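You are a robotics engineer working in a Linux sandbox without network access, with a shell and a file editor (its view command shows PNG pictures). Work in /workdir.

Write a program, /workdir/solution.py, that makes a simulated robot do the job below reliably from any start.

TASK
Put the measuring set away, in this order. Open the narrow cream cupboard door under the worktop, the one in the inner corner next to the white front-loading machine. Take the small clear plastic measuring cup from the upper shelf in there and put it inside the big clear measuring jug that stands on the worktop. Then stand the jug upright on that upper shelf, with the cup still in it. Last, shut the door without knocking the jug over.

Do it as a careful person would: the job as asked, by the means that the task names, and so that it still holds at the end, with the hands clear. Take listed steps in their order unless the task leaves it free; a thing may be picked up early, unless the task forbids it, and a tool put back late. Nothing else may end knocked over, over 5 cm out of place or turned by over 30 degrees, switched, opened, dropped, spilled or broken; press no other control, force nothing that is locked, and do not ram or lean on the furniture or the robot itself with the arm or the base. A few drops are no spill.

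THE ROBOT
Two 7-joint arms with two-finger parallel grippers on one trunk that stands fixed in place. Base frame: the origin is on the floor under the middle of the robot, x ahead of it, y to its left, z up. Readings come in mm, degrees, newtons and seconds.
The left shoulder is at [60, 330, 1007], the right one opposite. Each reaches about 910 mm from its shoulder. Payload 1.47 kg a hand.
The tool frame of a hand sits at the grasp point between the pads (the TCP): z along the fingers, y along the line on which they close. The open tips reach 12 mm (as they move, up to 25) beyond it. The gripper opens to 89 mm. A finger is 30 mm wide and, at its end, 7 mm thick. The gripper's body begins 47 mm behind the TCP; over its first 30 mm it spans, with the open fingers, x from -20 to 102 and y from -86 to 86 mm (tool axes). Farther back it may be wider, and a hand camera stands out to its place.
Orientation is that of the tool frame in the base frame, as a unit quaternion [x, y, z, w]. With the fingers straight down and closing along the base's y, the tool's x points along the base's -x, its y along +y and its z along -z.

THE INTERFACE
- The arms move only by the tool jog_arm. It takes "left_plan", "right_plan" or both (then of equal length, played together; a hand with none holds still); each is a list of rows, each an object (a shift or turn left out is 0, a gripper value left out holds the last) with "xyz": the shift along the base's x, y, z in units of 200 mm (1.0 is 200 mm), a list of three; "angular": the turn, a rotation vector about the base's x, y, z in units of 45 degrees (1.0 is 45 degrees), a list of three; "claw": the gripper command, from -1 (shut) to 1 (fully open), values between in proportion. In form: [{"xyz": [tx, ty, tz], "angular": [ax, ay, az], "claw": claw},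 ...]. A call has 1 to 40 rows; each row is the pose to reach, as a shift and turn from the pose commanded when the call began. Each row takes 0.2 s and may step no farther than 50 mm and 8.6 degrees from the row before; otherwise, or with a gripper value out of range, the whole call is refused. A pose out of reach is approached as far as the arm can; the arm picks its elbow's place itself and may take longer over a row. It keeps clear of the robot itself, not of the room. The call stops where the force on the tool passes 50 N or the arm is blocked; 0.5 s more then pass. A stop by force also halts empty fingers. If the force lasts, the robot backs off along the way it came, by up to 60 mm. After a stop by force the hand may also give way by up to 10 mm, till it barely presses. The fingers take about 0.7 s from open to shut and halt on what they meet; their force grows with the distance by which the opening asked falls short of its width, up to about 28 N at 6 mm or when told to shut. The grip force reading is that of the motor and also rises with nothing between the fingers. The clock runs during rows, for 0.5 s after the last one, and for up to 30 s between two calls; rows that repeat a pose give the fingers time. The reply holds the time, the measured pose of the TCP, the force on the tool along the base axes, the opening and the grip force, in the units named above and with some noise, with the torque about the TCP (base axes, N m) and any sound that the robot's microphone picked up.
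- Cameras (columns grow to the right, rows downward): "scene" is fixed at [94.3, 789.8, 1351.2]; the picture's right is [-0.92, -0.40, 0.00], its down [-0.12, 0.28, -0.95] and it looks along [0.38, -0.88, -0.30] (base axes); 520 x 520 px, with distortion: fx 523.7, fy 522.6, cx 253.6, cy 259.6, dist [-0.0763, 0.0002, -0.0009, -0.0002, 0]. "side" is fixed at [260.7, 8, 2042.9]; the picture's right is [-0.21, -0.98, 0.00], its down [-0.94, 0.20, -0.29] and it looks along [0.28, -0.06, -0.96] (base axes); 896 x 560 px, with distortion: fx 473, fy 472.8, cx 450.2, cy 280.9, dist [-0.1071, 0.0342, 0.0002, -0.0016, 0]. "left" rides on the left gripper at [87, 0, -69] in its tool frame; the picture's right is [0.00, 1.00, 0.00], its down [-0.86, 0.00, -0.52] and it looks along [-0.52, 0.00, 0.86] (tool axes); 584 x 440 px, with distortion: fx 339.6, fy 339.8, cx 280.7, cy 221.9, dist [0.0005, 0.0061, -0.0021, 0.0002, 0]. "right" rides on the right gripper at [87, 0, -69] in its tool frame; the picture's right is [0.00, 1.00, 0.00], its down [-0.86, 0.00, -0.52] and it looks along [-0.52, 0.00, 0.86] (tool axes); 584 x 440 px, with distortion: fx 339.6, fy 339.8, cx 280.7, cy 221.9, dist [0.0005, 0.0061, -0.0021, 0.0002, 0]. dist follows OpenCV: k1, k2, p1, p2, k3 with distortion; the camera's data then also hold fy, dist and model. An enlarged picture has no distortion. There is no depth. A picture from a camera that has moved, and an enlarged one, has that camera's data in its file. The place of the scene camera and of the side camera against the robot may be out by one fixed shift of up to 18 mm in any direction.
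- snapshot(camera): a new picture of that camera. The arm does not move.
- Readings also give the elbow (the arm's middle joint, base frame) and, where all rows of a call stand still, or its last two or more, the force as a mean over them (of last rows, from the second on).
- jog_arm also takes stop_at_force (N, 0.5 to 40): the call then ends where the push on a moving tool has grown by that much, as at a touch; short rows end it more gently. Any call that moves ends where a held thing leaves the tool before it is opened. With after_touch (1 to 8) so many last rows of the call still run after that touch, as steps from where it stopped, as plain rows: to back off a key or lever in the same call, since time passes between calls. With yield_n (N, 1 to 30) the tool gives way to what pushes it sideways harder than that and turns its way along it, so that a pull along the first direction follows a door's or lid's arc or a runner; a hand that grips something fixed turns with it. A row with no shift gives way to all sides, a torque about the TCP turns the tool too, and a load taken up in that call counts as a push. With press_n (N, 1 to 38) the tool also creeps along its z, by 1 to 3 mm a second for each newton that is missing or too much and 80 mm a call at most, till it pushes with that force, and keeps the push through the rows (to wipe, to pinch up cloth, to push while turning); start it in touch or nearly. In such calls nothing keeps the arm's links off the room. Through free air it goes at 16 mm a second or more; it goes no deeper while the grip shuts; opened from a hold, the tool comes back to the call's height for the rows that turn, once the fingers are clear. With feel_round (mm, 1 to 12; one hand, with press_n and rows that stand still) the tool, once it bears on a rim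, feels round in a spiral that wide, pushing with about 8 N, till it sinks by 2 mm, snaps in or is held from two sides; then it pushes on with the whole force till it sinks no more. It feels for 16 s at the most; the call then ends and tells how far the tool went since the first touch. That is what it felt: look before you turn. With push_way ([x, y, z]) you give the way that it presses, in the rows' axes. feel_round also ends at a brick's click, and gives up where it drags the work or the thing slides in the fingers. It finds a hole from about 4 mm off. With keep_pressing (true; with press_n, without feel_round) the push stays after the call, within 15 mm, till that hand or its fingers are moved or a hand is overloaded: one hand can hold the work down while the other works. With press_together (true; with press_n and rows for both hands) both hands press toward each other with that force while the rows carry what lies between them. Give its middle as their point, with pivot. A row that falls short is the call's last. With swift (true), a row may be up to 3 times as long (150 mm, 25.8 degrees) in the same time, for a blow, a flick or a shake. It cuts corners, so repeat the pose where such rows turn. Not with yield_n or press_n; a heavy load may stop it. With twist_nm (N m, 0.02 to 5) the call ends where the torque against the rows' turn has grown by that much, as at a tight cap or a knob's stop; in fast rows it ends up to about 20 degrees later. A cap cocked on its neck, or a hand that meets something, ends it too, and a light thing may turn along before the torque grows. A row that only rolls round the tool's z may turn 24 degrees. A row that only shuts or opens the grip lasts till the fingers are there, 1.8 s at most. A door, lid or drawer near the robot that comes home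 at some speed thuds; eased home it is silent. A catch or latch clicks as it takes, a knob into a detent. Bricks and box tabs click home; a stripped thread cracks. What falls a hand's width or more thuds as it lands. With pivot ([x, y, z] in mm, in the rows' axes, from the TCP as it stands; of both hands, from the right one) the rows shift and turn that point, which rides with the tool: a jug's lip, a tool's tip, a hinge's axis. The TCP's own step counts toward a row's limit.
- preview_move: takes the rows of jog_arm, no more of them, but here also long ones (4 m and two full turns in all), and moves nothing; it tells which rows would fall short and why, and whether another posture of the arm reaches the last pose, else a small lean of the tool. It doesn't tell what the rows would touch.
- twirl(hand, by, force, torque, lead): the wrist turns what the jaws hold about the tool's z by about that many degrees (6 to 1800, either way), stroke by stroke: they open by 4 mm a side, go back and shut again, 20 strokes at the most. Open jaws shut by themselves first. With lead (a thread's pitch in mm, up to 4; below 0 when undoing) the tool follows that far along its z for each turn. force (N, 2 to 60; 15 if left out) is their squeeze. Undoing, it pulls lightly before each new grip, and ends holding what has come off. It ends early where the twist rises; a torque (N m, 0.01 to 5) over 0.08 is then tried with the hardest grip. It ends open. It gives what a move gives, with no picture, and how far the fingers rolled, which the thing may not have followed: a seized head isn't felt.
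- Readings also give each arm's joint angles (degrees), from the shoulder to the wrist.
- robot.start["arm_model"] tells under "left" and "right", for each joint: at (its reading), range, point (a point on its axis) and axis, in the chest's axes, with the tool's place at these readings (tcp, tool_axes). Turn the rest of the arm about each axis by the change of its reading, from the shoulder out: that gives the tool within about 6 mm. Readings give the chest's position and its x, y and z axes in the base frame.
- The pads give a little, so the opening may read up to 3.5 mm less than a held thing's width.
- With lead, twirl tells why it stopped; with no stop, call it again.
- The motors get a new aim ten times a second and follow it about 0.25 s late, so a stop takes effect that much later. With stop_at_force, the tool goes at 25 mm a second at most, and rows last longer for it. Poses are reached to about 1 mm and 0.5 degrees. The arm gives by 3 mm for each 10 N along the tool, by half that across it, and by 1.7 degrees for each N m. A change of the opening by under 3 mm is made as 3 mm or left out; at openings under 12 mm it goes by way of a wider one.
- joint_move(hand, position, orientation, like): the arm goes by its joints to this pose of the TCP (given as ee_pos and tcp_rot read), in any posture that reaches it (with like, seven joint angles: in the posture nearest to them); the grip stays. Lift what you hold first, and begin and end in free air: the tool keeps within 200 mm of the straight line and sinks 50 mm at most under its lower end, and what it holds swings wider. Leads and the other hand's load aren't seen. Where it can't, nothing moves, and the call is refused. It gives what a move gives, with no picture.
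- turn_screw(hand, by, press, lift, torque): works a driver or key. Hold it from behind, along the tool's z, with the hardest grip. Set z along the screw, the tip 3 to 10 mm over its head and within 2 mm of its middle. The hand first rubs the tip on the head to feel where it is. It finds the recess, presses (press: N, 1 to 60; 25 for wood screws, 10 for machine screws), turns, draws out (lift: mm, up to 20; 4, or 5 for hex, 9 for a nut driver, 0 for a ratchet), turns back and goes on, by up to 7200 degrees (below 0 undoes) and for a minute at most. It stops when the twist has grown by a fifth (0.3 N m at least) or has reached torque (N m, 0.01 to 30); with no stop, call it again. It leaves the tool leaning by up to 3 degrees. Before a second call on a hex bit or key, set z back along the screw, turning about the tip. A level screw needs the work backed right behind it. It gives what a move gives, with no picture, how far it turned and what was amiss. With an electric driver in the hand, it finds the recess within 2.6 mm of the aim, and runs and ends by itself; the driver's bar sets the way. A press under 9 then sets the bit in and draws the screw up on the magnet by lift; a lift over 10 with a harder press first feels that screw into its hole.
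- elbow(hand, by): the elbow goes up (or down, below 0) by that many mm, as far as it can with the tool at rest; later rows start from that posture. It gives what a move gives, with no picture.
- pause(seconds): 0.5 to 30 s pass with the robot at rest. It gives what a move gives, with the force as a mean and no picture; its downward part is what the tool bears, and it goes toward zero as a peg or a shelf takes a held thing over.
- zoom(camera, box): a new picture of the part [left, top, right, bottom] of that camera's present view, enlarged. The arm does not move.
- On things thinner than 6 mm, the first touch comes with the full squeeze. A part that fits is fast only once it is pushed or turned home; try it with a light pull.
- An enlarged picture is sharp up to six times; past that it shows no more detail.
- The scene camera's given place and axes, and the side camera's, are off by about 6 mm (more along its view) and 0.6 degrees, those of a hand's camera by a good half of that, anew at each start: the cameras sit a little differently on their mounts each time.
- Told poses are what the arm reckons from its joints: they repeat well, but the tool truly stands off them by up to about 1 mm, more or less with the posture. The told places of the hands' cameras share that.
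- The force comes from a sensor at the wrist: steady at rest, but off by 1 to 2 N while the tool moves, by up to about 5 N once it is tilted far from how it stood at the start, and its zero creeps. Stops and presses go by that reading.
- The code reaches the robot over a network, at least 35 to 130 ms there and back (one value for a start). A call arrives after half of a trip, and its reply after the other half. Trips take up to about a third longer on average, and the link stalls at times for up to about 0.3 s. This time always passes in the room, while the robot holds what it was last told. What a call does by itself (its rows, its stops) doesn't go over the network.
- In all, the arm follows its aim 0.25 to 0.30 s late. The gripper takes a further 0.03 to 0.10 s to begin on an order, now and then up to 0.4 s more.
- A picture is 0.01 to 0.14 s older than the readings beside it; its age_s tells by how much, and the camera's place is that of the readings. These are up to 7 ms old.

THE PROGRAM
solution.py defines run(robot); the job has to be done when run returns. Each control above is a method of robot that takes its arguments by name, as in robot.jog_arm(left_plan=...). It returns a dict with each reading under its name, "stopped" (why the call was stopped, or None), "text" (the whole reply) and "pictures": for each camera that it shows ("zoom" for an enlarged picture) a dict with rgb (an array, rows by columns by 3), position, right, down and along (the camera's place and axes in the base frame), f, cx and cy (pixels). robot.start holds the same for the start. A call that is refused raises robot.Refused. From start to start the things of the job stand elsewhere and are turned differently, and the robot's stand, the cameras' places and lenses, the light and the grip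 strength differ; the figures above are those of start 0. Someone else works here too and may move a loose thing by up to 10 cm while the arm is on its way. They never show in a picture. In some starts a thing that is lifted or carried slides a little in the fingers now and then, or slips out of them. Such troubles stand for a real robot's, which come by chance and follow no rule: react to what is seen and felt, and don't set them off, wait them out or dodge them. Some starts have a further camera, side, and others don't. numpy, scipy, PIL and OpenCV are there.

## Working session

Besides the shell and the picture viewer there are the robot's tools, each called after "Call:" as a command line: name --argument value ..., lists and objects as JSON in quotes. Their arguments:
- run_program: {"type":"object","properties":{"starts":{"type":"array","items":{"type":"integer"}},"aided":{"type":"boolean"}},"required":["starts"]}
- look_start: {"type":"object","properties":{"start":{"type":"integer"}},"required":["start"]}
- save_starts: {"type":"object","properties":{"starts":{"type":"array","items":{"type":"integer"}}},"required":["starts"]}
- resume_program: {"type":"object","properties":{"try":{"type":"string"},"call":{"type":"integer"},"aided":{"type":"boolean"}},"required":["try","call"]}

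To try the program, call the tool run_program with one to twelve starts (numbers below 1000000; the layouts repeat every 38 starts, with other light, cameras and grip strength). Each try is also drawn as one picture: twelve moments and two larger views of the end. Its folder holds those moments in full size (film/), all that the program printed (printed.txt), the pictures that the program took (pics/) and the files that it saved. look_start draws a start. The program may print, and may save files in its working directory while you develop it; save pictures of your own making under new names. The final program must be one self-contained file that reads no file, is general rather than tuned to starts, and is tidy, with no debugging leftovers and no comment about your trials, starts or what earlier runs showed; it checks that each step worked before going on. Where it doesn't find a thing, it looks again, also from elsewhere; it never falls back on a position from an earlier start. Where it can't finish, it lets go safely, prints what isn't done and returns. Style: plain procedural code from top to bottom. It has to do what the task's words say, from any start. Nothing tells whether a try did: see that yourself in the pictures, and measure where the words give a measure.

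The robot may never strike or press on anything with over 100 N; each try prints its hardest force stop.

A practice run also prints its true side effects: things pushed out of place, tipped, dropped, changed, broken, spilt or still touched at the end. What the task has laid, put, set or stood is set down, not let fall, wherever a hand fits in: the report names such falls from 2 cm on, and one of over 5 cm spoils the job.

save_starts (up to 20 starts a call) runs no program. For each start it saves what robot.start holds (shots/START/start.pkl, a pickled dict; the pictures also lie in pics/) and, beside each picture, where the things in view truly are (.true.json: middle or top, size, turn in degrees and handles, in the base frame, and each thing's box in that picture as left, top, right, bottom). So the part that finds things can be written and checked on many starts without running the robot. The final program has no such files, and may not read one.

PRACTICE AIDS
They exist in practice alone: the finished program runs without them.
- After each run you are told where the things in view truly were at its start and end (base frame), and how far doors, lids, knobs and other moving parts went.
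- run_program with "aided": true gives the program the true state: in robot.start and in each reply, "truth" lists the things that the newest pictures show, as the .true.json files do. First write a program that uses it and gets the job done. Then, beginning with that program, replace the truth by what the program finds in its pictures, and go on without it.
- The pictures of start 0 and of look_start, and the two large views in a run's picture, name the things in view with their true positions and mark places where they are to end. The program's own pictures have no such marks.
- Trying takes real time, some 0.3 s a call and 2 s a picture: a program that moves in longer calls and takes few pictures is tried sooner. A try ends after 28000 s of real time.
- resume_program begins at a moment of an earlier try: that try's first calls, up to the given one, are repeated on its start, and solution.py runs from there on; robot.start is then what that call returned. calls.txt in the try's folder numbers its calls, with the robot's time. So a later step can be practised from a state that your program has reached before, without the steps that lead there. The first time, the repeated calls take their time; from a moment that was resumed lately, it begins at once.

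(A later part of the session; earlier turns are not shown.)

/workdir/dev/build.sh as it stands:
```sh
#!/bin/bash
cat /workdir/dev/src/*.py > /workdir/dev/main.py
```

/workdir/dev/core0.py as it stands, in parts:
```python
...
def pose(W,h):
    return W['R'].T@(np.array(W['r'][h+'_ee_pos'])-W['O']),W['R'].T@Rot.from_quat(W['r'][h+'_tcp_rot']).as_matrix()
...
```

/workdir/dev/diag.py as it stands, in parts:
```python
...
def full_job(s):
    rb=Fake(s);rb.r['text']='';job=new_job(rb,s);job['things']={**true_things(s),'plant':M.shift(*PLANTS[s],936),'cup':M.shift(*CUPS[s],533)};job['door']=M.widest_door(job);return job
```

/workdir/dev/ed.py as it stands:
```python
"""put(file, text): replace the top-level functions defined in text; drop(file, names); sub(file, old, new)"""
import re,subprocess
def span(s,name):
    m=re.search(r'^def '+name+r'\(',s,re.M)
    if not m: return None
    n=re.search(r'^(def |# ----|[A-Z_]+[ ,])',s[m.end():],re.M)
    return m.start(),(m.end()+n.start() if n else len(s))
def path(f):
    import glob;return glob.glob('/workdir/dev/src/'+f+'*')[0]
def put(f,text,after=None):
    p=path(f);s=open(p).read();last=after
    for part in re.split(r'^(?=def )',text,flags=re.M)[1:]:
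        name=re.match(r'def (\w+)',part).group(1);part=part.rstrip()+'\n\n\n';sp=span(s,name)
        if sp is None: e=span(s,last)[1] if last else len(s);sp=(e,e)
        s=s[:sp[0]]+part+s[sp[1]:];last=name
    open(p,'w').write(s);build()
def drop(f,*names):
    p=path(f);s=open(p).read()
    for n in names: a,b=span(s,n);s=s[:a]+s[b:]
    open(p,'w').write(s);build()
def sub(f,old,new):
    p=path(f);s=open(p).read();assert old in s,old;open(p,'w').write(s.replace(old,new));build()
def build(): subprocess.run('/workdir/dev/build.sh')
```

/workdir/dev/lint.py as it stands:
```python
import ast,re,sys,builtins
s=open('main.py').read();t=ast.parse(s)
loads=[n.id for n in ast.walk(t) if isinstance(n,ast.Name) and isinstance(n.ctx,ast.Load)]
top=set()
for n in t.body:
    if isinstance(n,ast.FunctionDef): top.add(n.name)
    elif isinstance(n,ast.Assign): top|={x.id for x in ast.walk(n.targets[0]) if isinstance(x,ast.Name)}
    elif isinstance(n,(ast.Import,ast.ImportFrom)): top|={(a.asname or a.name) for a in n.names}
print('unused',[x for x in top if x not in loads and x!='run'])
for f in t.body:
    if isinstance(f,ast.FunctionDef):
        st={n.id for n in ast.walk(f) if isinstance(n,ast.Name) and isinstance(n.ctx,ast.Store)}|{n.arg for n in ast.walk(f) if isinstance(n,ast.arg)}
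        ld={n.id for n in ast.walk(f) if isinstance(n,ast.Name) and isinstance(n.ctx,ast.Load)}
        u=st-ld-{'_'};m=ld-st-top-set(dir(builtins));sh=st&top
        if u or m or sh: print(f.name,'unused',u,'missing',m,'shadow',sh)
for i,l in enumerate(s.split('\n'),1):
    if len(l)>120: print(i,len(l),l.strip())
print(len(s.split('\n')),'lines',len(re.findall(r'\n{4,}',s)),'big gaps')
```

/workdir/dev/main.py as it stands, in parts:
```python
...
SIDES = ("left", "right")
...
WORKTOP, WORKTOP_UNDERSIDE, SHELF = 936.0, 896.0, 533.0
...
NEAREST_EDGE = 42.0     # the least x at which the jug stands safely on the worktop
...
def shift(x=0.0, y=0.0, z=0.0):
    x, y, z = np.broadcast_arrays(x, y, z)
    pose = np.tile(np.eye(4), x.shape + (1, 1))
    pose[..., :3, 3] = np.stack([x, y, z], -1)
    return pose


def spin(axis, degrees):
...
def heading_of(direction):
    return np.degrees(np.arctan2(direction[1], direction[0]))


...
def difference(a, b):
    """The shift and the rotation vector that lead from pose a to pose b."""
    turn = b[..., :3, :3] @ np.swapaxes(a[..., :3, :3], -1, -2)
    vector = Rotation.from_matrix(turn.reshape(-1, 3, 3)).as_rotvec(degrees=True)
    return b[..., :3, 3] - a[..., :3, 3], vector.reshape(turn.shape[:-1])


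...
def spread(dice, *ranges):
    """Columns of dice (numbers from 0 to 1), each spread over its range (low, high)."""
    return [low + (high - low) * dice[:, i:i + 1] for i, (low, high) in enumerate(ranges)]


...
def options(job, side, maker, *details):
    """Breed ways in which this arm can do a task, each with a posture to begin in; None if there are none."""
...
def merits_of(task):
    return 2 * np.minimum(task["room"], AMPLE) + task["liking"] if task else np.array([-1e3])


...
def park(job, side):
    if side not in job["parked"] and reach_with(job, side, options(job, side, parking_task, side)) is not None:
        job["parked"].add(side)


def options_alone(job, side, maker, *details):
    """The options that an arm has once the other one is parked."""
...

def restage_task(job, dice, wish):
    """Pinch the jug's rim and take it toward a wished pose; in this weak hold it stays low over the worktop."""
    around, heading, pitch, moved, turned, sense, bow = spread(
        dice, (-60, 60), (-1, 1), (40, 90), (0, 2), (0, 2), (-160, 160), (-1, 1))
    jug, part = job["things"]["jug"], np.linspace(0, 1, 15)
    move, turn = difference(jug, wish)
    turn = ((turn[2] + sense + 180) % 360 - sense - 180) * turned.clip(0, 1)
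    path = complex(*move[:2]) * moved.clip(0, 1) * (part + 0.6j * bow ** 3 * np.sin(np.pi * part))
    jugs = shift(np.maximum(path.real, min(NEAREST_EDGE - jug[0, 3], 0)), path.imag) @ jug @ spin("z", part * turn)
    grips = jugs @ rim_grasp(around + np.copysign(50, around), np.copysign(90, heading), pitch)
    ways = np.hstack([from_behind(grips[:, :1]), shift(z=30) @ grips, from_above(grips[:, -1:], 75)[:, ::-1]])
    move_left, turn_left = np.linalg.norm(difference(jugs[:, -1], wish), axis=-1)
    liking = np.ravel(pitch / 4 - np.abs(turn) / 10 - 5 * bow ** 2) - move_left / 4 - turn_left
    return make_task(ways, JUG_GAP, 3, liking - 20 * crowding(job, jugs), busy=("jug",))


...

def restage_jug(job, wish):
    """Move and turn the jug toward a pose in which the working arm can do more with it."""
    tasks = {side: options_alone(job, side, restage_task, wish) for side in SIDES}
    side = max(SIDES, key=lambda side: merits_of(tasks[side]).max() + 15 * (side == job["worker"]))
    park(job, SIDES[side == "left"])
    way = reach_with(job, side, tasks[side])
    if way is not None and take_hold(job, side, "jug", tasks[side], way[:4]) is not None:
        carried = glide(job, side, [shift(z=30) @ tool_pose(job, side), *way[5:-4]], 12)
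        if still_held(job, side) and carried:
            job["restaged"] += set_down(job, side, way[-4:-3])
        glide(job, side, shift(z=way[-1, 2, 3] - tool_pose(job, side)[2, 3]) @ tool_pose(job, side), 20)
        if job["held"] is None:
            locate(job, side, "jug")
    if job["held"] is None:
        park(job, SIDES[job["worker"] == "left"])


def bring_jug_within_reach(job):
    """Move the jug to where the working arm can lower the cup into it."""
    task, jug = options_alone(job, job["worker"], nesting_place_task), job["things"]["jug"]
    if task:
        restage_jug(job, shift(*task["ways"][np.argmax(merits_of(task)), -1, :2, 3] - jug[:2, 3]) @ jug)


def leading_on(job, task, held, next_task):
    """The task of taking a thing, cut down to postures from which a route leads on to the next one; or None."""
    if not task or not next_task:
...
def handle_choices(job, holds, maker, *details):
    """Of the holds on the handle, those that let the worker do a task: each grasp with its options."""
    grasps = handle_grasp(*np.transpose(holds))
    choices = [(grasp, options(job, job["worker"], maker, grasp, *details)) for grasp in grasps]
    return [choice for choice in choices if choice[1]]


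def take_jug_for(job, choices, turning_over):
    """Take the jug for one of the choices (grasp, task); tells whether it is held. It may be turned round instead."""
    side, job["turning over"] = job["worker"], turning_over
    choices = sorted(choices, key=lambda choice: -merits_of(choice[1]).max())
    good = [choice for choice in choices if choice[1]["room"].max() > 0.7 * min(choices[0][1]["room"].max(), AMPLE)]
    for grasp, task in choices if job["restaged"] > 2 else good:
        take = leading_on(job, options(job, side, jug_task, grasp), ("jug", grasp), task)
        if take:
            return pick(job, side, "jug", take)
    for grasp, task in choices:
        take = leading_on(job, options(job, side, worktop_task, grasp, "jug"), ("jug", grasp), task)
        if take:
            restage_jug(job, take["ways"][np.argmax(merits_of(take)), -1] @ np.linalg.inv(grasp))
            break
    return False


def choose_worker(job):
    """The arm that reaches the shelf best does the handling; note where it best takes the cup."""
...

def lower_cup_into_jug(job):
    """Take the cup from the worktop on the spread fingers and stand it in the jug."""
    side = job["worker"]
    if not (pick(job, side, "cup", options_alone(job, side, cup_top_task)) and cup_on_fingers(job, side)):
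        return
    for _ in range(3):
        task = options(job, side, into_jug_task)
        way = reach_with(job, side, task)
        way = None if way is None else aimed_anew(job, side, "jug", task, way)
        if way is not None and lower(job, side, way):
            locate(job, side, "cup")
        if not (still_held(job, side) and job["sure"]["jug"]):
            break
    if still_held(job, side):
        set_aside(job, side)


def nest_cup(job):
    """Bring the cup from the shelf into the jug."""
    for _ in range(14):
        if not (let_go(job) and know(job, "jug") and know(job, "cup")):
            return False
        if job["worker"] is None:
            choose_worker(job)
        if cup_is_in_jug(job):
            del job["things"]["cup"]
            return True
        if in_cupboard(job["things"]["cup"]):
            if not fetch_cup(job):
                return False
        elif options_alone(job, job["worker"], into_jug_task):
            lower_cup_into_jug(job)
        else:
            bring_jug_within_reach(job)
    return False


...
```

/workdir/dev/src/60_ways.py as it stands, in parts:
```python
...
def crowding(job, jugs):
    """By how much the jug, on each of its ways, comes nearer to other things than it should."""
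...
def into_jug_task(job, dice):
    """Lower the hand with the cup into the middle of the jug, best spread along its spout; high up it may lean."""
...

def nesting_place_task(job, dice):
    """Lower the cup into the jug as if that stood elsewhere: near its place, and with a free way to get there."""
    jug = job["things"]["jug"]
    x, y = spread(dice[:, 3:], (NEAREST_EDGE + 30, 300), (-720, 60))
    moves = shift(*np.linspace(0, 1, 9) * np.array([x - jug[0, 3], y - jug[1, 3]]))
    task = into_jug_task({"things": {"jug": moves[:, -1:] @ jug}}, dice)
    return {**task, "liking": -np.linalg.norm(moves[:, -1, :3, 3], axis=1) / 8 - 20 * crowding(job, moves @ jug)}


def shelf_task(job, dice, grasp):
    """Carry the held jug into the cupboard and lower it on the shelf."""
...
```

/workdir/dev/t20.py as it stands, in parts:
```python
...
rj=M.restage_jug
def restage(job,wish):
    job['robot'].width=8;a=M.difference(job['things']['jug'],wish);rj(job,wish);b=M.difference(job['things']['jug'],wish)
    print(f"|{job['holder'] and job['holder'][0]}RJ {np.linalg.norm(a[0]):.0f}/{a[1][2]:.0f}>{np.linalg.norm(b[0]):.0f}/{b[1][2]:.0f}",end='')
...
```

```bash
cd /workdir/dev; sed -n '/^def worktop_task/,$p' src_035/60_ways.py; python3 - <<'E'
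from ed import *
put('60','''
def nesting_place_task(job, dice):
    """Lower the cup into the jug as if that stood elsewhere: near its place, and with a free way to get there."""
    jug = job["things"]["jug"]
    x, y = spread(dice[:, 3:], (NEAREST_EDGE, 300), (-720, 60))
    moves = shift(*np.linspace(0, 1, 9) * np.array([x - jug[0, 3], y - jug[1, 3]]))
    task = into_jug_task({"things": {"jug": moves[:, -1:] @ jug}}, dice)
    liking = np.minimum(x[:, 0], NEAREST_EDGE + 50) / 2 - np.linalg.norm(moves[:, -1, :3, 3], axis=1) / 8
    return {**task, "liking": liking - 20 * crowding(job, moves @ jug)}
''')
put('70','''
def bring_jug_within_reach(job):
    """Move the jug to where the working arm can lower the cup into it, with its handle toward that arm."""
    task = options_alone(job, job["worker"], nesting_place_task)
    if task:
        place = task["ways"][np.argmax(merits_of(task)), -1, :2, 3]
        shoulder = job["arms"][job["worker"]]["points"][0, :2]
        restage_jug(job, shift(*place, WORKTOP) @ spin("z", heading_of(shoulder - place)))
''')
sub('70','''def lower_cup_into_jug(job):
    """Take the cup from the worktop on the spread fingers and stand it in the jug."""
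    side = job["worker"]
''','''def nesting_hand(job):
    """The hand that can bring the cup from the worktop into the jug as they stand, or None."""
    for side in sorted(SIDES, key=lambda side: side != job["worker"]):
        if options_alone(job, side, into_jug_task) and options_alone(job, side, cup_top_task):
            return side
    return None


def lower_cup_into_jug(job, side):
    """Take the cup from the worktop on the spread fingers and stand it in the jug."""
''')
E
cat > t22.py <<'E'
from diag import *
import sys
np.set_printoptions(precision=0,suppress=True,linewidth=200)
for s in map(int,sys.argv[1:]):
    job=full_job(s);job['worker']=None;job['holder']=None
    M.choose_worker(job);side=job['worker'];del job['things']['cup']
    t=M.options_alone(job,side,M.nesting_place_task)
    if not t: print(s,'none');continue
    p=t['ways'][np.argmax(M.merits_of(t)),-1,:2,3];h=M.heading_of(job['arms'][side]['points'][0,:2]-p)
    ch=M.handle_choices(job,M.SHELVING_HOLDS,M.shelf_task);ch=sorted(ch,key=lambda c:-M.merits_of(c[1]).max())
    good=[c for c in ch if c[1]['room'].max()>0.7*min(ch[0][1]['room'].max(),30)]
    r=''
    for d in range(-60,61,15):
        job['things']['jug']=M.shift(*p,936)@M.spin('z',h+d)
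        r+=str(sum(bool(M.leading_on(job,M.options(job,side,M.jug_task,g),('jug',g),k)) for g,k in good))
    print(s,side[0],p,round(h),len(good),r,flush=True)
E
(timeout 550 python3 t22.py 0 3 6 7 20 21 23 > o1.txt & timeout 550 python3 t22.py 24 26 28 29 30 33 36 > o2.txt; wait); cat o1.txt o2.txt
```

```text
def worktop_task(job, dice, grasp, name, wish=None):
    """Lower a thing on the worktop, handy for the working arm, clear of other things and near a wished pose."""
    x, y, yaw = spread(dice, (42 if name == "jug" else 30, 260), (-720, 60), (-200, 200))
    stands, places = shift(x, y, WORKTOP) @ spin("z", yaw), np.hstack([x, y])
    away = np.linalg.norm(places - job["arms"][job["worker"]]["points"][0, :2], axis=1)
    liking = -((away - 520) / 15) ** 2 - np.abs(places - [110, -250]) @ [1 / 8, 1 / 20]
    for other, pose in job["things"].items():
        if other != name:
            liking -= np.maximum(POSTS[other][0][1] + 130 - np.linalg.norm(places - pose[:2, 3], axis=1), 0) / 2
    if wish is not None:
        liking -= unlikeness(stands[:, 0], wish)
    return make_task(from_above(stands @ grasp, 75), CUP_GAP, 3, liking, load_balls(name, grasp, 15), busy=(name,))


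def unlikeness(a, b):
    move, turn = difference(a, b)
    return np.linalg.norm(move, axis=-1) / 4 + np.linalg.norm(turn, axis=-1)


0 r [ 105. -191.] -122 3 333330000
3 r [ 180. -307.] -142 3 333333310
6 r [  95. -264.] -133 3 333333333
7 r [ 110. -179.] -129 3 333333300
24 r [ 100. -273.] -127 3 333333300
```

```bash
cd /workdir/dev; python3 - <<'E'
from ed import *
put('70','''
def bring_jug_within_reach(job):
    """Move the jug to where the working arm can lower the cup into it, with its handle toward the robot."""
    task = options_alone(job, job["worker"], nesting_place_task)
    if task:
        place = task["ways"][np.argmax(merits_of(task)), -1, :2, 3]
        restage_jug(job, shift(*place, WORKTOP) @ spin("z", heading_of(job["base"][:2, 3] - place)))
''')
sub('70','''        elif options_alone(job, job["worker"], into_jug_task):
            lower_cup_into_jug(job)
''','''        elif side := nesting_hand(job):
            lower_cup_into_jug(job, side)
''')
sub('70','''            del job["things"]["cup"]
            return True
''','''            del job["things"]["cup"]
            park(job, SIDES[job["worker"] == "left"])
            return True
''')
E
python3 --version; python3 lint.py
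(timeout 560 python3 t20.py 29 0 3 6 7 20 > o1.txt & timeout 560 python3 t20.py 26 24 28 30 33 36 > o2.txt; wait); cat o1.txt o2.txt
```

```text
Python 3.13.15
unused []
look_task unused {'job'} missing set() shadow set()
cup_side_task unused {'job'} missing set() shadow set()
shelf_task unused {'job'} missing set() shadow set()
worked unused set() missing {'refusal'} shadow set()
1715 lines 0 big gaps
29 True 195 59 |Lcup |Rcup  shelf [30, 30, 30]|rRJ 145/-154>0/0|Ljug 
0 True 188 57 |Rcup |rRJ 125/67>32/36|rRJ 30/36>12/28|Rcup  shelf [30, 30, 30]|Rjug 
3 True 231 60 |Rcup |rRJ 112/-86>39/0|rRJ 50/-3>0/0|Rcup  shelf [30, 30, 30]|Rjug 
6 True 276 81  cover [29, 32, 34]|Rjug |Rcup |Rcup  shelf [30, 30, 30]|Rjug 
7 True 311 93  cover [49, 39, 46]|rRJ 255/19>0/1 cover [44, 44, 44]|Rjug |Rcup |Rcup  shelf [30, 30, 30]|Rjug 
20 True 207 57 |Rcup |rRJ 212/-137>0/-80|Rcup  shelf [30, 30, 30]|rRJ 153/-125>0/-0|Rjug 
26 True 213 82 |Lcup |lRJ 40/49>0/-0|Lcup  shelf [30, 30, 30]X|Ljug 
24 True 186 43 |Rcup |rRJ 73/-112>0/0|Rcup  shelf [30, 30, 30]|Rjug 
28 True 290 82  cover [38, 45, 47]|rRJ 165/60>0/0 cover [40, 45, 47]|Rjug |Rcup |Rcup  shelf [30, 30, 30]|Rjug 
30 True 198 46 |Rcup |rRJ 170/179>0/108|Rcup  shelf [30, 30, 30]|rRJ 147/55>0/0|Rjug 
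33 True 196 60 |Rcup |rRJ 69/140>0/58|Rcup  shelf [30, 30, 30]|rRJ 146/5>0/0|Rjug 
36 True 326 91  cover [40, 40, 53]|rRJ 242/-107>0/-0 cover [38, 40, 54]|Rjug |Rcup |Rcup  shelf [30, 30, 30]|Rjug 
```

```bash
cd /workdir/dev; python3 - <<'E'
from ed import *
sub('60','''def restage_task(job, dice, wish):
    """Pinch the jug's rim and take it toward a wished pose; in this weak hold it stays low over the worktop."""
''','''def restage_task(job, dice, wish, weights):
    """Pinch the jug's rim and take it toward a wished pose; in this weak hold it stays low over the worktop.

    The weights tell how much each mm and each degree count that it stays short of that pose.
    """
''')
sub('60','''    move_left, turn_left = np.linalg.norm(difference(jugs[:, -1], wish), axis=-1)
    liking = np.ravel(pitch / 4 - np.abs(turn) / 10 - 5 * bow ** 2) - move_left / 4 - turn_left
''','''    short = weights @ np.linalg.norm(difference(jugs[:, -1], wish), axis=-1)
    liking = np.ravel(pitch / 4 - np.abs(turn) / 10 - 5 * bow ** 2) - short
''')
sub('70','def restage_jug(job, wish):','def restage_jug(job, wish, weights):')
sub('70','restage_task, wish)','restage_task, wish, weights)')
sub('70','''heading_of(job["base"][:2, 3] - place)))''','''heading_of(job["base"][:2, 3] - place)), (2, 0.5))''')
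sub('70','''-1] @ np.linalg.inv(grasp))
            break''','''-1] @ np.linalg.inv(grasp), (0.25, 1))
            break''')
E
sed -i 's/def restage(job,wish):/def restage(job,wish,w):/; s/rj(job,wish)/rj(job,wish,w)/' t20.py; python3 lint.py
(timeout 560 python3 t20.py 0 3 5 8 10 16 17 21 > o1.txt & timeout 560 python3 t20.py 23 25 27 34 35 31 37 > o2.txt; wait); cat o1.txt o2.txt; cat spy.py; cat build.sh; cat lg.sh
```

```text
unused []
look_task unused {'job'} missing set() shadow set()
cup_side_task unused {'job'} missing set() shadow set()
shelf_task unused {'job'} missing set() shadow set()
worked unused set() missing {'refusal'} shadow set()
1718 lines 0 big gaps
0 True 187 65 |Rcup |rRJ 125/67>0/60|Rcup  shelf [30, 30, 30]|rRJ 522/15>510/-0|Rjug 
3 True 181 41 |Rcup |rRJ 112/-86>0/-18|Rcup  shelf [30, 30, 30]|Rjug 
5 True 304 67  cover [42, 45, 41]|rRJ 230/87>0/-0 cover [38, 45, 44]|Rjug |Rcup |Rcup  shelf [30, 30, 30]|Rjug 
8 True 229 53  cover [29, 32, 35]|Rjug |Rcup |Rcup  shelf [30, 30, 30]|Rjug 
10 True 310 78  cover [26, 36, 31]|rRJ 341/84>0/0 cover [33, 35, 31]|Rjug |Rcup |Rcup  shelf [30, 30, 30]|Rjug 
16 True 266 58  cover [37, 40, 37]|Rjug |Rcup |Rcup  shelf [30, 30, 30]|Rjug 
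17 True 274 64  cover [29, 31, 35]|Rjug |Rcup |Rcup  shelf [30, 30, 30]|Rjug 
21 True 253 44  cover [49, 54, 53]|rRJ 207/-53>0/0 cover [53, 58, 49]|Rjug |Rcup |Rcup  shelf [30, 30, 30]|Rjug 
23 True 309 86  cover [29, 32, 33]|rRJ 247/153>0/-52 cover [29, 32, 34]|Rjug |Rcup |Rcup  shelf [30, 30, 30]|Rjug 
25 True 207 39 |Rcup |rRJ 127/155>0/87|Rcup  shelf [30, 30, 30]|rRJ 400/48>0/0|Rjug 
27 True 382 93  cover [41, 38, 37]|rRJ 247/141>0/55 cover [41, 39, 37]|Rjug |Rcup |Rcup  shelf [30, 30, 30]|Rjug 
34 True 179 41 |Rcup |rRJ 32/147>0/55|Rcup  shelf [30, 30, 30]|rRJ 150/44>0/-0|Rjug 
35 True 286 64  cover [47, 52, 46]|rRJ 197/65>0/0 cover [46, 49, 47]|Rjug |Rcup |Rcup  shelf [30, 30, 30]|Rjug 
31 True 327 69  cover [37, 47, 43]|rRJ 150/-169>0/0 cover [38, 40, 43]|Rjug |Rcup |Rcup  shelf [30, 30, 30]|Rjug 
37 True 162 30 |Rcup |Rcup  shelf [30, 30, 30]|rRJ 148/163>0/-0|Rjug 
"""Development only: logs calls, plans and fits of main.py."""
import os
os.environ['OMP_NUM_THREADS']='1'
import sys,time,pickle,numpy as np,cv2,traceback
import main as M, harness, data, sim, vis
np.set_printoptions(precision=1,suppress=True,linewidth=200)
def wrap(name,f):
    o=getattr(M,name);o=getattr(o,'orig',o)
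    def g(*a,**k): return f(o,*a,**k)
    g.orig=o;g.__name__=name;setattr(M,name,g)
NODS=[]
KEY={'jug':'measuring jug','cup':'egg water measure'}
def true_line(job,name):
    t=job['robot'].T.get(KEY[name])
    if not t: return ''
    c=M.apply(job['base'],np.array([t['centre']],float))[0];s=''
    if name=='jug':
        h=M.apply(job['base'],np.array(t['handles'],float))[0];a=M.heading_of(h-c);c=c-15.2*M.spin('z',a)[:3,0];s=f'yaw {a:.0f}'
    return f"| true {c[:2]} z {t['foot_top_z'][0]} {s} tilt {t['tilt']}"
def install():
    def best_fit(o,job,views,tint,edges,poses_of,ranges):
        r=o(job,views,tint,edges,poses_of,ranges);rb=job['robot'];rb.job=job;fr=sys._getframe(2);who=fr.f_code.co_name;name=fr.f_locals.get('name','')
        if who!='calibrate_camera':
            v=views[0];print(f'   FIT[{rb.n}] {who} {name} {r[0][:3,3]} yaw {M.heading_of(r[0][:,0]):.0f} tilt {np.degrees(np.arccos(r[0][2,2].clip(-1,1))):.0f} q {r[1]:.2f} share {r[2]:.2f}',true_line(job,name) if name else '')
            cv2.imwrite(f'f{rb.n:03d}.jpg',data.label(data.draw(v,edges,r[0]),f'{rb.n} {who} {r[1]:.2f}'))
            pickle.dump({**v,'truth':dict(rb.T),'room':job['room'],'fit':r,'name':name,'held':job['held'],'belief':dict(job['things']),'guess':fr.f_locals.get('guess'),'ranges':ranges,'tint':tint,'tool':fr.f_locals.get('tool')},open(f'w{rb.n:03d}_{who}.pkl','wb'))
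        return r
    wrap('best_fit',best_fit)
    def measure(o,job,side):
        h=job['held'];n=job['robot'].n;o(job,side)
        if job['robot'].n>n:
            import wv;T=M.tool_pose(job,side);g=np.linalg.inv(wv.held_truth(job['robot'].T[KEY['jug']],job['base'],T))@T
            print(f"   GRASP[{n+1}] moved {M.slippage(h[1],job['held'][1]):.0f} error {M.slippage(g,job['held'][1]):.0f} sure {job['sure']['jug']} true pads {(g@M.shift(z=10))[:3,3]} pitch {M.heading_of(-g[[0,2],2]):.0f}")
            if NODS:
                V=[]
                for a,b in NODS:
                    if a or b: M.glide(job,side,T@M.spin('x',a)@M.spin('y',b))
                    v=M.snapshot(job,side);U=M.tool_pose(job,side)
                    V.append({**v,'pose':np.linalg.inv(U)@v['pose'],'g':np.linalg.inv(wv.held_truth(job['robot'].T[KEY['jug']],job['base'],U))@U,'n':n,'tool':U,'before':h[1]})
                M.glide(job,side,T);pickle.dump(V,open(f'nod{n:03d}.pkl','wb'))
                if M.slippage(g,job['held'][1])>12: job['held']='jug',g;print('   (grasp set from truth)')
                job['sure']['jug']=True
    wrap('measure_grasp',measure)
    def plan(o,job,side,task):
        t=time.time();r=o(job,side,task);print('   route',side,len(task['room']),r and sim.route_least(job,side,r),round(time.time()-t,1));return r
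    wrap('plan_route',plan)
    def options(o,job,side,maker,*d):
        t=time.time();r=o(job,side,maker,*d);print('   options',side,maker.__name__,r and (len(r['room']),round(r['room'].max())),round(time.time()-t,1));return r
    wrap('options',options)
    def step(o,job,*a):
        n=o.__name__;job['robot'].job=job
        if n in('nest_cup','shelve_jug','shut_door','open_door','fetch_cup','lower_cup_into_jug','cover_and_draw'):
            pickle.dump({k:v for k,v in job.items() if k not in('robot','stock')},open(f"job{job['robot'].n:03d}_{n}.pkl",'wb'))
        print('>>',n,*[x for x in a if isinstance(x,(str,float,int))]);r=o(job,*a);print('<<',n,r);return r
    for n in 'survey search open_door nest_cup shelve_jug shut_door fetch_cup draw_cup_near cover_and_draw restage_jug set_aside pick lower lower_cup_into_jug lose_hold grip'.split():
        if hasattr(M,n): wrap(n,step)
def go(robot,f=None):
    install();t=time.time();rb=harness.Log(robot)
    try: (f or M.run)(rb)
    except Exception: print('CRASH',traceback.format_exc())
    print('END real',round(time.time()-t),'clock',rb.job and rb.job['reading']['clock']);print(' '*3000)
#!/bin/bash
cat /workdir/dev/src/*.py > /workdir/dev/main.py
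#!/bin/bash
grep -v "snapshot\|\] zoom\|\] elbow\|^ *$" /workdir/runs/$1/printed.txt | sed "s/jog_arm {'right_plan': //; s/jog_arm {'left_plan': /L/; s/'stop_at_force'/f/; s/  */ /g" | cut -c1-${W:-150}
```

```bash
cd /workdir/dev; cat s_full.py; cat digest.py; cp s_full.py ../solution.py; sed -i "s/lose_hold grip'/lose_hold grip take_hold set_down'/" spy.py
```

```text
import sys;sys.path.insert(0,'/workdir/dev')
import spy
def run(robot): spy.go(robot)
"""digest.py RUNPREFIX: step sequence and anomalies of spy logs"""
import sys,glob,re,numpy as np
AB={'search':'S','restage_jug':'RJ','pick':'p','set_aside':'a','cover_and_draw':'COV','lower_cup_into_jug':'NEST','shelve_jug':'SHELF','shut_door':'SHUT','open_door':'OPEN','lose_hold':'LOST','let_go':'LETGO'}
def nums(s): return np.array(re.findall(r'-?\d+\.?\d*',s),float)
for pre in sys.argv[1:]:
  for d in sorted(glob.glob(f'/workdir/runs/{pre}*'),key=lambda d:int(d.split('start')[1])):
    L=open(d+'/printed.txt').read().split('\n');seq=[];odd=[]
    for l in L:
        w=l.split()
        if l.startswith('>>') and w[1] in AB: seq.append(AB[w[1]]+(w[3][0] if w[1]=='pick' else w[2][0] if w[1]=='search' else ''))
        if l.startswith('<<') and w[-1]=='False': seq.append('!'+w[1])
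        m=re.match(r'\s+FIT\[(\d+)\] (\w+) (\w*) ?\[(.*?)\] yaw (\S+) tilt (\S+) q (\S+) share (\S+)(?: \| true \[(.*?)\] z (\S+) (?:yaw (\S+))? ?tilt (\S+))?',l)
        if m:
            n,who,name,p,yaw,tilt,q,sh,tp,tz,tyaw,tt=m.groups();q=float(q)
            if who=='fit_standing' and tp:
                e=nums(p)[:2]-nums(tp);thr=.4 if name=='jug' else .26 if nums(p)[2]<800 else .48
                dy=(float(yaw)-float(tyaw)+180)%360-180 if tyaw else 0
                if np.linalg.norm(e)>10 or q*min(float(sh)/.7,1)**.5<thr*1.15 or abs(dy)>5 or float(tt)>3: odd.append(f'[{n}]{name}@{nums(p)[2]:.0f} e{np.round(e).astype(int)} dy{dy:.0f} q{q} s{sh} tt{tt}')
            if who=='cup_on_fingers' and q<.72: odd.append(f'[{n}]held cup q{q}')
            if who=='refine_room' and (q<.8 or abs(nums(p)[1])>6): odd.append(f'refine {nums(p)[1]} q{q}')
            if who=='fit_room' and q<1: odd.append(f'room q{q}')
        if 'GRASP' in l and (float(w[2])>9 or float(w[4])>8 or w[6]=='False'): odd.append(f'G{w[0][5:]}m{w[2]} e{w[4]} q{q}'+' UNSURE'*(w[6]=='False'))
        if 'route' in l and 'None' in l: odd.append('noroute')
        if 'heard' in l.lower() and 'click' not in l or 'CRASH' in l or 'Not done' in l or ('STOP' in l and 'as was asked' not in l): odd.append(l.strip()[:8]+'..'+l.strip()[-110:])
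        if l.startswith('END'): seq.append(l[4:])
    print(d.split('/')[-1],' '.join(seq))
    if odd: print('     ',' | '.join(odd))
```

Call:
run_program --starts '[117,67,114,68]' --aided true

```text
start 117: the program ran to its end; ended at 473 s after 216 calls; force stops 0; side effects: none; picture: runs/036_start117/film.png
truly, at the start (base frame, mm): corner cupboard door middle [604.0, -190.0, 530.0], turned to 0.0 degrees (shut 0.0, open 72.0); measuring jug middle [755.0, -468.0, 1008.0], turned -127.0 degrees
truly, at the end (base frame, mm): corner cupboard door middle [604.0, -190.0, 530.0], turned to -0.0 degrees (shut 0.0, open 72.0); egg water measure middle [729.0, -358.0, 575.0], turned 155.0 degrees; measuring jug middle [690.0, -337.0, 605.0], turned 151.0 degrees; top corner cupboard shelf top [823.0, -408.0, 533.0], turned -135.0 degrees
truly, parts that move: corner cupboard door turns from 0 (shut) to 72 (open) degrees: 0 at the start, 0 to 70.1 on the way, -0 at the end; tumble dryer start button slides from 0 (shut) to 2 (open) mm: -0 at the start, -0 to -0 on the way, -0 at the end; tumble dryer power button slides from 0 (shut) to 2 (open) mm: -0 at the start, -0 to -0 on the way, -0 at the end; tumble dryer programme dial turns from 0 (shut) to 300 (open) degrees: -0 at the start, -0 to -0 on the way, -0 at the end; tumble dryer door turns from 0 (shut) to 100 (open) degrees: 0 at the start, 0 to 0 on the way, 0 at the end; dishwasher door turns from 0 (shut) to 88 (open) degrees: -0 at the start, -0 to -0 on the way, -0 at the end

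start 67: the program ran to its end; ended at 446 s after 176 calls; force stops 0; side effects: none; picture: runs/036_start67/film.png
truly, at the start (base frame, mm): corner cupboard door middle [640.0, -84.0, 530.0], turned to 0.0 degrees (shut 0.0, open 72.0); measuring jug middle [653.0, -185.0, 1008.0], turned -62.0 degrees
truly, at the end (base frame, mm): corner cupboard door middle [640.0, -84.0, 530.0], turned to -0.0 degrees (shut 0.0, open 72.0); egg water measure middle [723.0, -213.0, 575.0], turned 81.0 degrees; measuring jug middle [708.0, -202.0, 605.0], turned 145.0 degrees
truly, parts that move: corner cupboard door turns from 0 (shut) to 72 (open) degrees: 0 at the start, 0 to 71.6 on the way, -0 at the end; tumble dryer start button slides from 0 (shut) to 2 (open) mm: -0 at the start, -0 to -0 on the way, -0 at the end; tumble dryer power button slides from 0 (shut) to 2 (open) mm: -0 at the start, -0 to -0 on the way, -0 at the end; tumble dryer programme dial turns from 0 (shut) to 300 (open) degrees: -0 at the start, -0 to -0 on the way, -0 at the end; washing machine start button slides from 0 (shut) to 2 (open) mm: -0 at the start, -0 to -0 on the way, -0 at the end; tumble dryer door turns from 0 (shut) to 100 (open) degrees: 0 at the start, 0 to 0 on the way, 0 at the end; dishwasher door turns from 0 (shut) to 88 (open) degrees: -0 at the start, -0 to -0 on the way, -0 at the end

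start 114: the program ran to its end; ended at 357 s after 164 calls; force stops 0; side effects: none; picture: runs/036_start114/film.png
truly, at the start (base frame, mm): corner cupboard door middle [604.0, -120.0, 530.0], turned to 0.0 degrees (shut 0.0, open 72.0); measuring jug middle [779.0, -139.0, 1008.0], turned 95.0 degrees
truly, at the end (base frame, mm): corner cupboard door middle [604.0, -120.0, 530.0], turned to -0.0 degrees (shut 0.0, open 72.0); egg water measure middle [755.0, -227.0, 575.0], turned 42.0 degrees; measuring jug middle [740.0, -216.0, 605.0], turned 149.0 degrees
truly, parts that move: corner cupboard door turns from 0 (shut) to 72 (open) degrees: 0 at the start, 0 to 69.9 on the way, -0 at the end; tumble dryer start button slides from 0 (shut) to 2 (open) mm: -0 at the start, -0 to -0 on the way, -0 at the end; tumble dryer power button slides from 0 (shut) to 2 (open) mm: -0 at the start, -0 to -0 on the way, -0 at the end; tumble dryer programme dial turns from 0 (shut) to 300 (open) degrees: -0 at the start, -0 to -0 on the way, -0 at the end; tumble dryer door turns from 0 (shut) to 100 (open) degrees: 0 at the start, 0 to 0 on the way, 0 at the end; dishwasher door turns from 0 (shut) to 88 (open) degrees: -0 at the start, -0 to -0 on the way, -0 at the end

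start 68: the program ran to its end; ended at 620 s after 260 calls; force stops 0; side effects: none; picture: runs/036_start68/film.png
truly, at the start (base frame, mm): corner cupboard door middle [675.0, -120.0, 530.0], turned to 0.0 degrees (shut 0.0, open 72.0); measuring jug middle [861.0, -412.0, 1008.0], turned -26.0 degrees
truly, at the end (base frame, mm): corner cupboard door middle [675.0, -120.0, 530.0], turned to -0.0 degrees (shut 0.0, open 72.0); egg water measure middle [798.0, -215.0, 575.0], turned -47.0 degrees; measuring jug middle [780.0, -227.0, 605.0], turned 132.0 degrees; top corner cupboard shelf top [893.0, -337.0, 533.0], turned -135.0 degrees
truly, parts that move: corner cupboard door turns from 0 (shut) to 72 (open) degrees: 0 at the start, 0 to 69.9 on the way, -0 at the end; tumble dryer start button slides from 0 (shut) to 2 (open) mm: -0 at the start, -0 to -0 on the way, -0 at the end; tumble dryer power button slides from 0 (shut) to 2 (open) mm: -0 at the start, -0 to -0 on the way, -0 at the end; tumble dryer programme dial turns from 0 (shut) to 300 (open) degrees: -0 at the start, -0 to -0 on the way, -0 at the end; tumble dryer door turns from 0 (shut) to 100 (open) degrees: 0 at the start, 0 to 0 on the way, 0 at the end; dishwasher door turns from 0 (shut) to 88 (open) degrees: -0 at the start, -0 to -0 on the way, -0 at the end
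```

```bash
cd /workdir/dev; cp main.py ../solution.py; cp -r src src_036; python3 digest.py 036; ./lg.sh 036_start117 | sed -n '/>> restage_jug/,/>> lower_cup/p' | head -90
```

```text
036_start67 Sj OPEN Sc pc !pick Sc pc a NEST pc SHELF RJ pj SHUT real 906 clock 446.1
      [41] jog.. 5 (left hand): the arm was blocked (forearm on something outside); the commanded pose is now the measured one
036_start68 Sj OPEN Sc pc !grip !pick Sc RJ RJ pj COV a Sc pc a NEST pc SHELF pj SHUT real 1394 clock 620.2
036_start114 Sj OPEN Sc pc a RJ NEST pc SHELF pj SHUT real 774 clock 357.1
036_start117 Sj OPEN Sc pc a RJ NEST pc SHELF pj SHUT real 1070 clock 473.2
      G[120]m20 e5 q0.58 | G[147]m10 e5 q0.56 | G[179]m10 e6 q0.47
>> restage_jug
 options left restage_task None 0.4
 options right restage_task (231, 54) 0.5
 [66] 4} t 149.8 p [ 94.9 -316.5 1096.8] F [ 0.4 -0.5 0.7] gap 66.3 
 route right 231 ([33], 635) 0.2
 [67] 1} t 150.9 p [ 95. -316.4 1096.7] F [ 0.4 -0.6 0.7] gap 48.4 
 [68] 13} t 154.2 p [ 251.3 -278.9 1151.3] F [ 0.3 -0.4 0. ] gap 48.4 
>> take_hold right jug
 FIT[71] fit_standing jug [ 306. -258.2 936. ] yaw -82 tilt 0 q 1.12 share 0.56 | true [ 307.2 -257.1] z 936.0 yaw -82 tilt 0
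 [72] 2} t 158.0 p [ 244.7 -276.4 1151.1] F [ 0.2 -0.4 -0.3] gap 48.4 
 [73] 6, f: 4} t 162.4 p [ 251.3 -252.1 1061.5] F [ 0.1 -0.5 0.1] gap 48.4 
>> grip right jug 48.0
 [74] 1} t 163.6 p [ 251. -252.1 1061.5] F [-0.3 -0.7 0.2] gap 8.1 
 FIT[75] fit_standing jug [ 304.5 -256.5 936. ] yaw -80 tilt 0 q 1.08 share 0.20 | true [ 306.3 -255. ] z 935.0 yaw -81 tilt 1
<< grip True
<< take_hold [[[ 0.1 1. 0.1 245. ]
 [ 0.9 -0.1 0.5 -276.5]
 [ 0.5 0.1 -0.9 1151.3]
 [ 0. 0. 0. 1. ]]
 [[ 0.1 1. 0.1 248.1]
 [ 0.9 -0.1 0.5 -264.2]
 [ 0.5 0.1 -0.9 1121.3]
 [ 0. 0. 0. 1. ]]
 [[ 0.1 1. 0.1 251.2]
 [ 0.9 -0.1 0.5 -252. ]
 [ 0.5 0.1 -0.9 1091.3]
 [ 0. 0. 0. 1. ]]
 [[ 0.1 1. 0.1 251.2]
 [ 0.9 -0.1 0.5 -252. ]
 [ 0.5 0.1 -0.9 1061.3]
 [ 0. 0. 0. 1. ]]]
 [76] 21} t 169.1 p [ 251.1 -257.2 1091.8] F [ 0.3 -0.7 -1.3] gap 7.8 
 [77] 20} t 173.8 p [ 251.1 -273. 1090.6] F [ 0.3 -0.7 -0.7] gap 7.8 
>> set_down right
 [78] 11, f: 7} t 176.3 p [ 250.2 -273.2 1061.2] F [-0. -1. 1.1] gap 8.1 STOP stopped in row 9 (right hand): the force on the tool changed by as much 
 [79] 1} t 177.4 p [ 250.2 -273.1 1061.2] F [ 0.1 -0.8 1. ] gap 47.1 
<< set_down True
 [80] 6} t 179.2 p [ 250.2 -273.6 1136.8] F [-0.1 -0.9 1. ] gap 47.1 
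 FIT[81] fit_standing jug [ 249.9 -328.7 936. ] yaw -167 tilt 0 q 1.32 share 0.50 | true [ 250.7 -329.5] z 936.0 yaw -167 tilt 0
<< restage_jug None
 options right into_jug_task (518, 35) 0.4
 options right cup_top_task (553, 48) 0.2
>> lower_cup_into_jug right
```

```bash
cd /workdir/dev; W=260 ./lg.sh 036_start67 | grep -v '^ \[\[\|^ \[ *-\?[0-9]\.' | sed -n '/>> nest_cup/,/>> lower_cup/p' | head -70; grep -n "" /workdir/runs/036_start67/calls.txt | sed -n 38,46p | cut -c1-200
```

```text
>> nest_cup
>> search cup 533.0 0
 options left look_task (552, 88) 0.3
 options right look_task (538, 91) 0.3
 route right 538 ([35], 334) 0.2
 [24] 1} t 63.7 p [-295.9 -163.9 981.8] F [-0.1 0.4 -0.3] gap 88.7 
 [25] 23} t 68.9 p [-107.8 -225.1 894.1] F [0.2 0.4 0.1] gap 88.7 
 FIT[26] fit_standing cup [ 100.1 -255. 533. ] yaw 0 tilt 0 q 0.33 share 1.00 | true [ 99.9 -251.8] z 533.0 tilt 0
 FIT[27] fit_standing cup [ 100.5 -252. 533. ] yaw 0 tilt 0 q 0.44 share 1.00 | true [ 99.9 -251.8] z 533.0 tilt 0
<< search None
 options left cup_side_task (1763, 32) 1.1
 options left cup_side_task (6194, 20) 3.2
 options left cup_side_task None 0.5
 options left cup_side_task None 0.9
 options left cup_side_task None 0.3
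 options left cup_side_task None 0.3
 options right cup_side_task (371, 68) 0.3
 options right cup_side_task (397, 62) 0.3
 options right cup_side_task (346, 65) 0.3
 options right cup_side_task (364, 58) 0.3
 options right cup_side_task (322, 48) 0.3
 options right cup_side_task (336, 52) 0.3
 options right parking_task (595, 90) 0.2
 [28] 3} t 79.5 p [-127.8 -230.4 894.7] F [ 0.4 0.7 -0.2] gap 88.7 
 route right 595 ([35, 47], 995) 0.5
 [29] 23} t 85.2 p [-295. -163.7 982.1] F [ 0.1 0.1 -0.1] gap 88.7 
 [30] 32} t 92.4 p [ 41.9 -897.1 1357.3] F [-0.1 0.4 -0.1] gap 88.7 
>> fetch_cup
 options left cup_side_task (5868, 16) 3.3
 options left worktop_task (399, 30) 0.3
 route left 399 ([43, 43, 35, 35], 1372) 1.4
>> pick left cup
 route left 1920 ([85, 85, 45, 36], 1439) 1.3
 [31] L1} t 99.7 p [-696.9 -17.3 1350. ] F [-0.3 -0. 0. ] gap 66.1 
 [32] L9} t 102.1 p [-541.8 44.4 1295.5] F [-0.6 -0.1 0.1] gap 66.1 
 [33] L11} t 104.9 p [-312.9 -34.3 1197.6] F [-0.7 0.1 -0.2] gap 66.1 
 [34] L18} t 109.2 p [-255.7 -308. 775.8] F [ 0.1 -0.6 0.2] gap 66.1 
 [35] L14} t 112.6 p [ -61.3 -304.5 696.6] F [-0.6 -0.8 -0.4] gap 66.1 
 [37] L7} t 115.8 p [ 31.2 -239.9 654.4] F [-0.6 -0.8 -0.5] gap 66.1 
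>> take_hold left cup
 FIT[38] fit_standing cup [ 100. -252.6 533. ] yaw 0 tilt 0 q 0.31 share 1.00 | true [ 99.9 -251.8] z 533.0 tilt 0
 FIT[39] fit_standing cup [ 98.8 -253.2 533. ] yaw 0 tilt 0 q 0.35 share 1.00 | true [ 99.9 -251.8] z 533.0 tilt 0
 [40] L1} t 117.6 p [ 29.9 -241.1 654.2] F [-0.4 -0.6 -0.6] gap 66.1 
 [41] L6, f: 4} t 120.7 p [ 77.9 -244.5 636. ] F [-0.4 -0.8 -0.7] gap 66.1 STOP stopped in row 5 (left hand): the arm was blocked (forearm on something outside); the commanded pose is now the measured one 
 [42] L1} t 121.5 p [ 78. -244.4 636.2] F [-0.5 -0.9 -0.6] gap 66.1 
 [43] L6} t 123.3 p [ 29.4 -241.6 651.7] F [-0.5 -0.8 -0.6] gap 66.1 
<< take_hold None
 [44] L8} t 125.5 p [ -63.1 -304.6 696. ] F [-0.2 -0.6 -0.6] gap 66.1 
<< pick False
<< fetch_cup True
>> search cup 533.0 0
 options left look_task (551, 79) 0.3
 options right look_task (555, 97) 0.2
 route left 551 ([30], 382) 0.1
 [45] L1} t 127.4 p [ -62.7 -304.7 696. ] F [-0.5 -0.8 -0.7] gap 88.7 
 [46] L15} t 131.0 p [-133.5 -235.7 880.2] F [-0.6 -0.4 -0.7] gap 88.7 
 FIT[47] fit_standing cup [ 97.6 -256.1 533. ] yaw 0 tilt 0 q 0.35 share 1.00 | true [ 99.9 -251.8] z 533.0 tilt 0
 FIT[48] fit_standing cup [ 99.6 -254.4 533. ] yaw 0 tilt 0 q 0.47 share 1.00 | true [ 99.9 -251.8] z 533.0 tilt 0
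<< search None
>> fetch_cup
 options left cup_side_task (6277, 18) 3.3
 options left worktop_task (349, 30) 0.2
 route left 349 ([51, 37, 32, 34, 50], 1421) 1.7
>> pick left cup
 route left 4630 ([53], 356) 0.2
 [49] L1} t 138.7 p [-133.3 -235.8 879.9] F [-0.6 -0.1 -0.9] gap 66.1 
 [50] L16} t 142.5 p [-109.6 -324.2 680.8] F [-0.4 -0.7 -0.6] gap 66.1 
 [51] L9} t 144.9 p [ 20.6 -246. 637.4] F [-0.4 -0.6 -0.4] gap 66.1 
>> take_hold left cup
 FIT[52] fit_standing cup [ 99.5 -252.5 533. ] yaw 0 tilt 0 q 0.36 share 1.00 | true [ 99.9 -251.8] z 533.0 tilt 0
38:38 115.9 s snapshot
39:39 116.4 s zoom
40:40 117.6 s jog_arm
41:41 120.7 s jog_arm
42:42 121.5 s jog_arm
43:43 123.3 s jog_arm
44:44 125.5 s jog_arm
45:45 127.4 s jog_arm
46:46 131.0 s jog_arm
```

```bash
cd /workdir/dev; W=170 ./lg.sh 036_start68 | grep -v '^ \[\[\|^ \[ *-\?[0-9]\.' | sed -n '/>> fetch_cup/,/>> cover_and/p' | grep -v "options\|route" | head -70
```

```text
>> fetch_cup
>> pick right cup
 [33] 1} t 85.2 p [-147.4 -238.5 916.6] F [-0.4 -0.4 0. ] gap 65.6 
 [34] 3} t 86.5 p [-147.3 -238.4 916.7] F [-0.6 -0.4 -0.2] gap 65.6 
 [35] 11} t 89.3 p [-215.1 -321.1 725.3] F [-0.6 -0.3 -0.1] gap 65.6 
 [37] 30} t 97.1 p [ -72.2 -226.7 751.4] F [-0.6 -0. -0.3] gap 65.6 
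 [39] 12} t 101.9 p [ 161. -241.9 634.7] F [-0.7 -0.4 0. ] gap 65.6 
>> take_hold right cup
 FIT[40] fit_standing cup [ 242.2 -254.2 533. ] yaw 0 tilt 0 q 0.38 share 1.00 | true [ 242.7 -258.2] z 533.0 tilt 0
 FIT[41] fit_standing cup [ 242.2 -256.7 533. ] yaw 0 tilt 0 q 0.43 share 1.00 | true [ 242.7 -258.2] z 533.0 tilt 0
 [42] 2} t 103.9 p [ 163. -237.7 635.2] F [-0.5 -0.4 -0.1] gap 65.6 
 [43] 7, f: 4} t 108.7 p [ 240. -256.9 588.5] F [-0.4 -0.4 -0.4] gap 65.6 
>> grip right cup 66.0
 [44] 1} t 110.1 p [ 239.8 -256.5 588.7] F [-0.3 -0.7 -0.3] gap 0.0 
<< grip False
 [45] 1} t 111.3 p [ 239.8 -256.5 588.7] F [-0.1 -0.6 -0.2] gap 66.0 
 [46] 10} t 113.9 p [ 163.4 -237.5 635.1] F [-0.3 -0.3 -0.4] gap 66.0 
<< take_hold None
 [47] 15} t 117.6 p [ -72.2 -227.6 750.7] F [ 0. -0.1 0. ] gap 66.0 
<< pick False
<< fetch_cup True
>> search cup 533.0 0
 [48] 1} t 119.7 p [ -72.1 -227.3 750.4] F [-0.2 -0.1 0. ] gap 88.8 
 [49] 8} t 121.9 p [ -52.1 -324.2 775.8] F [-0.5 -0.4 -0.1] gap 88.8 
 [51] 8} t 125.1 p [-101. -255.8 784.4] F [-0.3 -0.4 -0.1] gap 88.8 
 FIT[53] fit_standing cup [ 249. -178.4 533. ] yaw 0 tilt 0 q 0.42 share 1.00 | true [ 245.6 -178.3] z 533.0 tilt 0
 FIT[54] fit_standing cup [ 248. -174.6 533. ] yaw 0 tilt 0 q 0.46 share 1.00 | true [ 245.6 -178.3] z 533.0 tilt 0
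<< search None
>> fetch_cup
>> draw_cup_near -5.0
 [55] 7} t 135.0 p [ -15.8 -212.2 727.2] F [-0.6 -0.1 0. ] gap 88.8 
 FIT[58] fit_standing cup [ 247. -177.9 533. ] yaw 0 tilt 0 q 0.42 share 1.00 | true [ 245.6 -178.3] z 533.0 tilt 0
 FIT[59] fit_standing cup [ 247.5 -176. 533. ] yaw 0 tilt 0 q 0.45 share 1.00 | true [ 245.6 -178.3] z 533.0 tilt 0
>> restage_jug
 [60] 1} t 144.2 p [ -16. -212.5 727.5] F [-0.6 -0.3 -0.1] gap 48.4 
 [61] 8} t 146.4 p [ -51.3 -324.5 776.1] F [-0.2 -0.2 0. ] gap 48.4 
 [64] 15} t 152.2 p [-210.7 -279. 1124.2] F [0.3 0.1 0.1] gap 48.4 
 [66] 17} t 157.2 p [ 237.5 -244.1 1165.6] F [-0.2 0.1 -0.3] gap 48.4 
 [68] 5} t 159.8 p [ 278.5 -223.7 1155.2] F [-0.3 0.3 -0.4] gap 48.4 
>> take_hold right jug
 FIT[70] fit_standing jug [ 330.5 -258.7 936. ] yaw 18 tilt 0 q 0.93 share 0.91 | true [ 330.1 -261.1] z 936.0 yaw 19 tilt 0
 [71] 2} t 162.8 p [ 273.4 -222.3 1156.4] F [-0.2 -0.2 0. ] gap 48.4 
 [72] 7, f: 4} t 167.7 p [ 307.6 -208.6 1066. ] F [-0.1 -0.1 -0.2] gap 48.0 
>> grip right jug 48.0
 [73] 1} t 169.1 p [ 307.4 -209. 1066.1] F [-0.2 -0.2 -0.1] gap 9.6 
 FIT[74] fit_standing jug [ 332.9 -256.8 936. ] yaw 20 tilt 0 q 0.55 share 0.53 | true [ 331.8 -260.3] z 936.0 yaw 22 tilt 1
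<< grip True
<< take_hold [[[ 0.6 0.4 0.7 273.4]
 [75] 23} t 175.1 p [ 184.6 -323.7 1096.6] F [-0.1 0.2 -1.5] gap 9.6 
 [76] 23} t 180.3 p [ 56.2 -434.3 1096.7] F [-0. 0.4 -1.7] gap 9.6 
>> set_down right
 [77] 11, f: 7} t 182.8 p [ 56.6 -434.7 1065.4] F [0.1 0.7 0.1] gap 9.6 STOP stopped in row 9 (right hand): the force on the tool changed by as much as was asked; the com
 [78] 1} t 184.0 p [ 56.6 -434.7 1065.3] F [-0.2 0.6 0.2] gap 48.0 
<< set_down True
 [79] 6} t 185.8 p [ 56.3 -434.4 1141. ] F [-0.4 0.2 -0.1] gap 48.0 
 FIT[80] fit_standing jug [ 103.2 -402.1 936. ] yaw 119 tilt 0 q 1.13 share 0.77 | true [ 103.8 -404.1] z 936.0 yaw 119 tilt 0
<< restage_jug None
<< draw_cup_near True
<< fetch_cup True
>> fetch_cup
>> draw_cup_near -5.0
 [81] 3} t 192.5 p [ 51.2 -437.1 1160.4] F [-0.2 0.4 -0.1] gap 48.0 
 [82] 1} t 195.1 p [ 51.4 -437.1 1160.1] F [-0.3 0.3 -0.2] gap 88.8 
 [83] 22} t 200.1 p [-150.2 -392.9 1363.8] F [-0.4 -0.6 -0.7] gap 88.8 
 [85] 22} t 206.4 p [-203.4 -321.3 740.3] F [-0.6 -0.4 -0.1] gap 88.8 
 [87] 22} t 212.4 p [ 21.9 -236.4 719.4] F [-0.4 -0. -0.2] gap 88.8 
 FIT[88] fit_standing cup [ 246.7 -178.8 533. ] yaw 0 tilt 0 q 0.43 share 1.00 | true [ 245.6 -178.3] z 533.0 tilt 0
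 FIT[89] fit_standing cup [ 247.3 -176.6 533. ] yaw 0 tilt 0 q 0.44 share 1.00 | true [ 245.6 -178.3] z 533.0 tilt 0
>> restage_jug
 [90] 3} t 222.1 p [ 12.6 -218.4 715.6] F [-0.6 -0.2 -0.3] gap 88.8 
```

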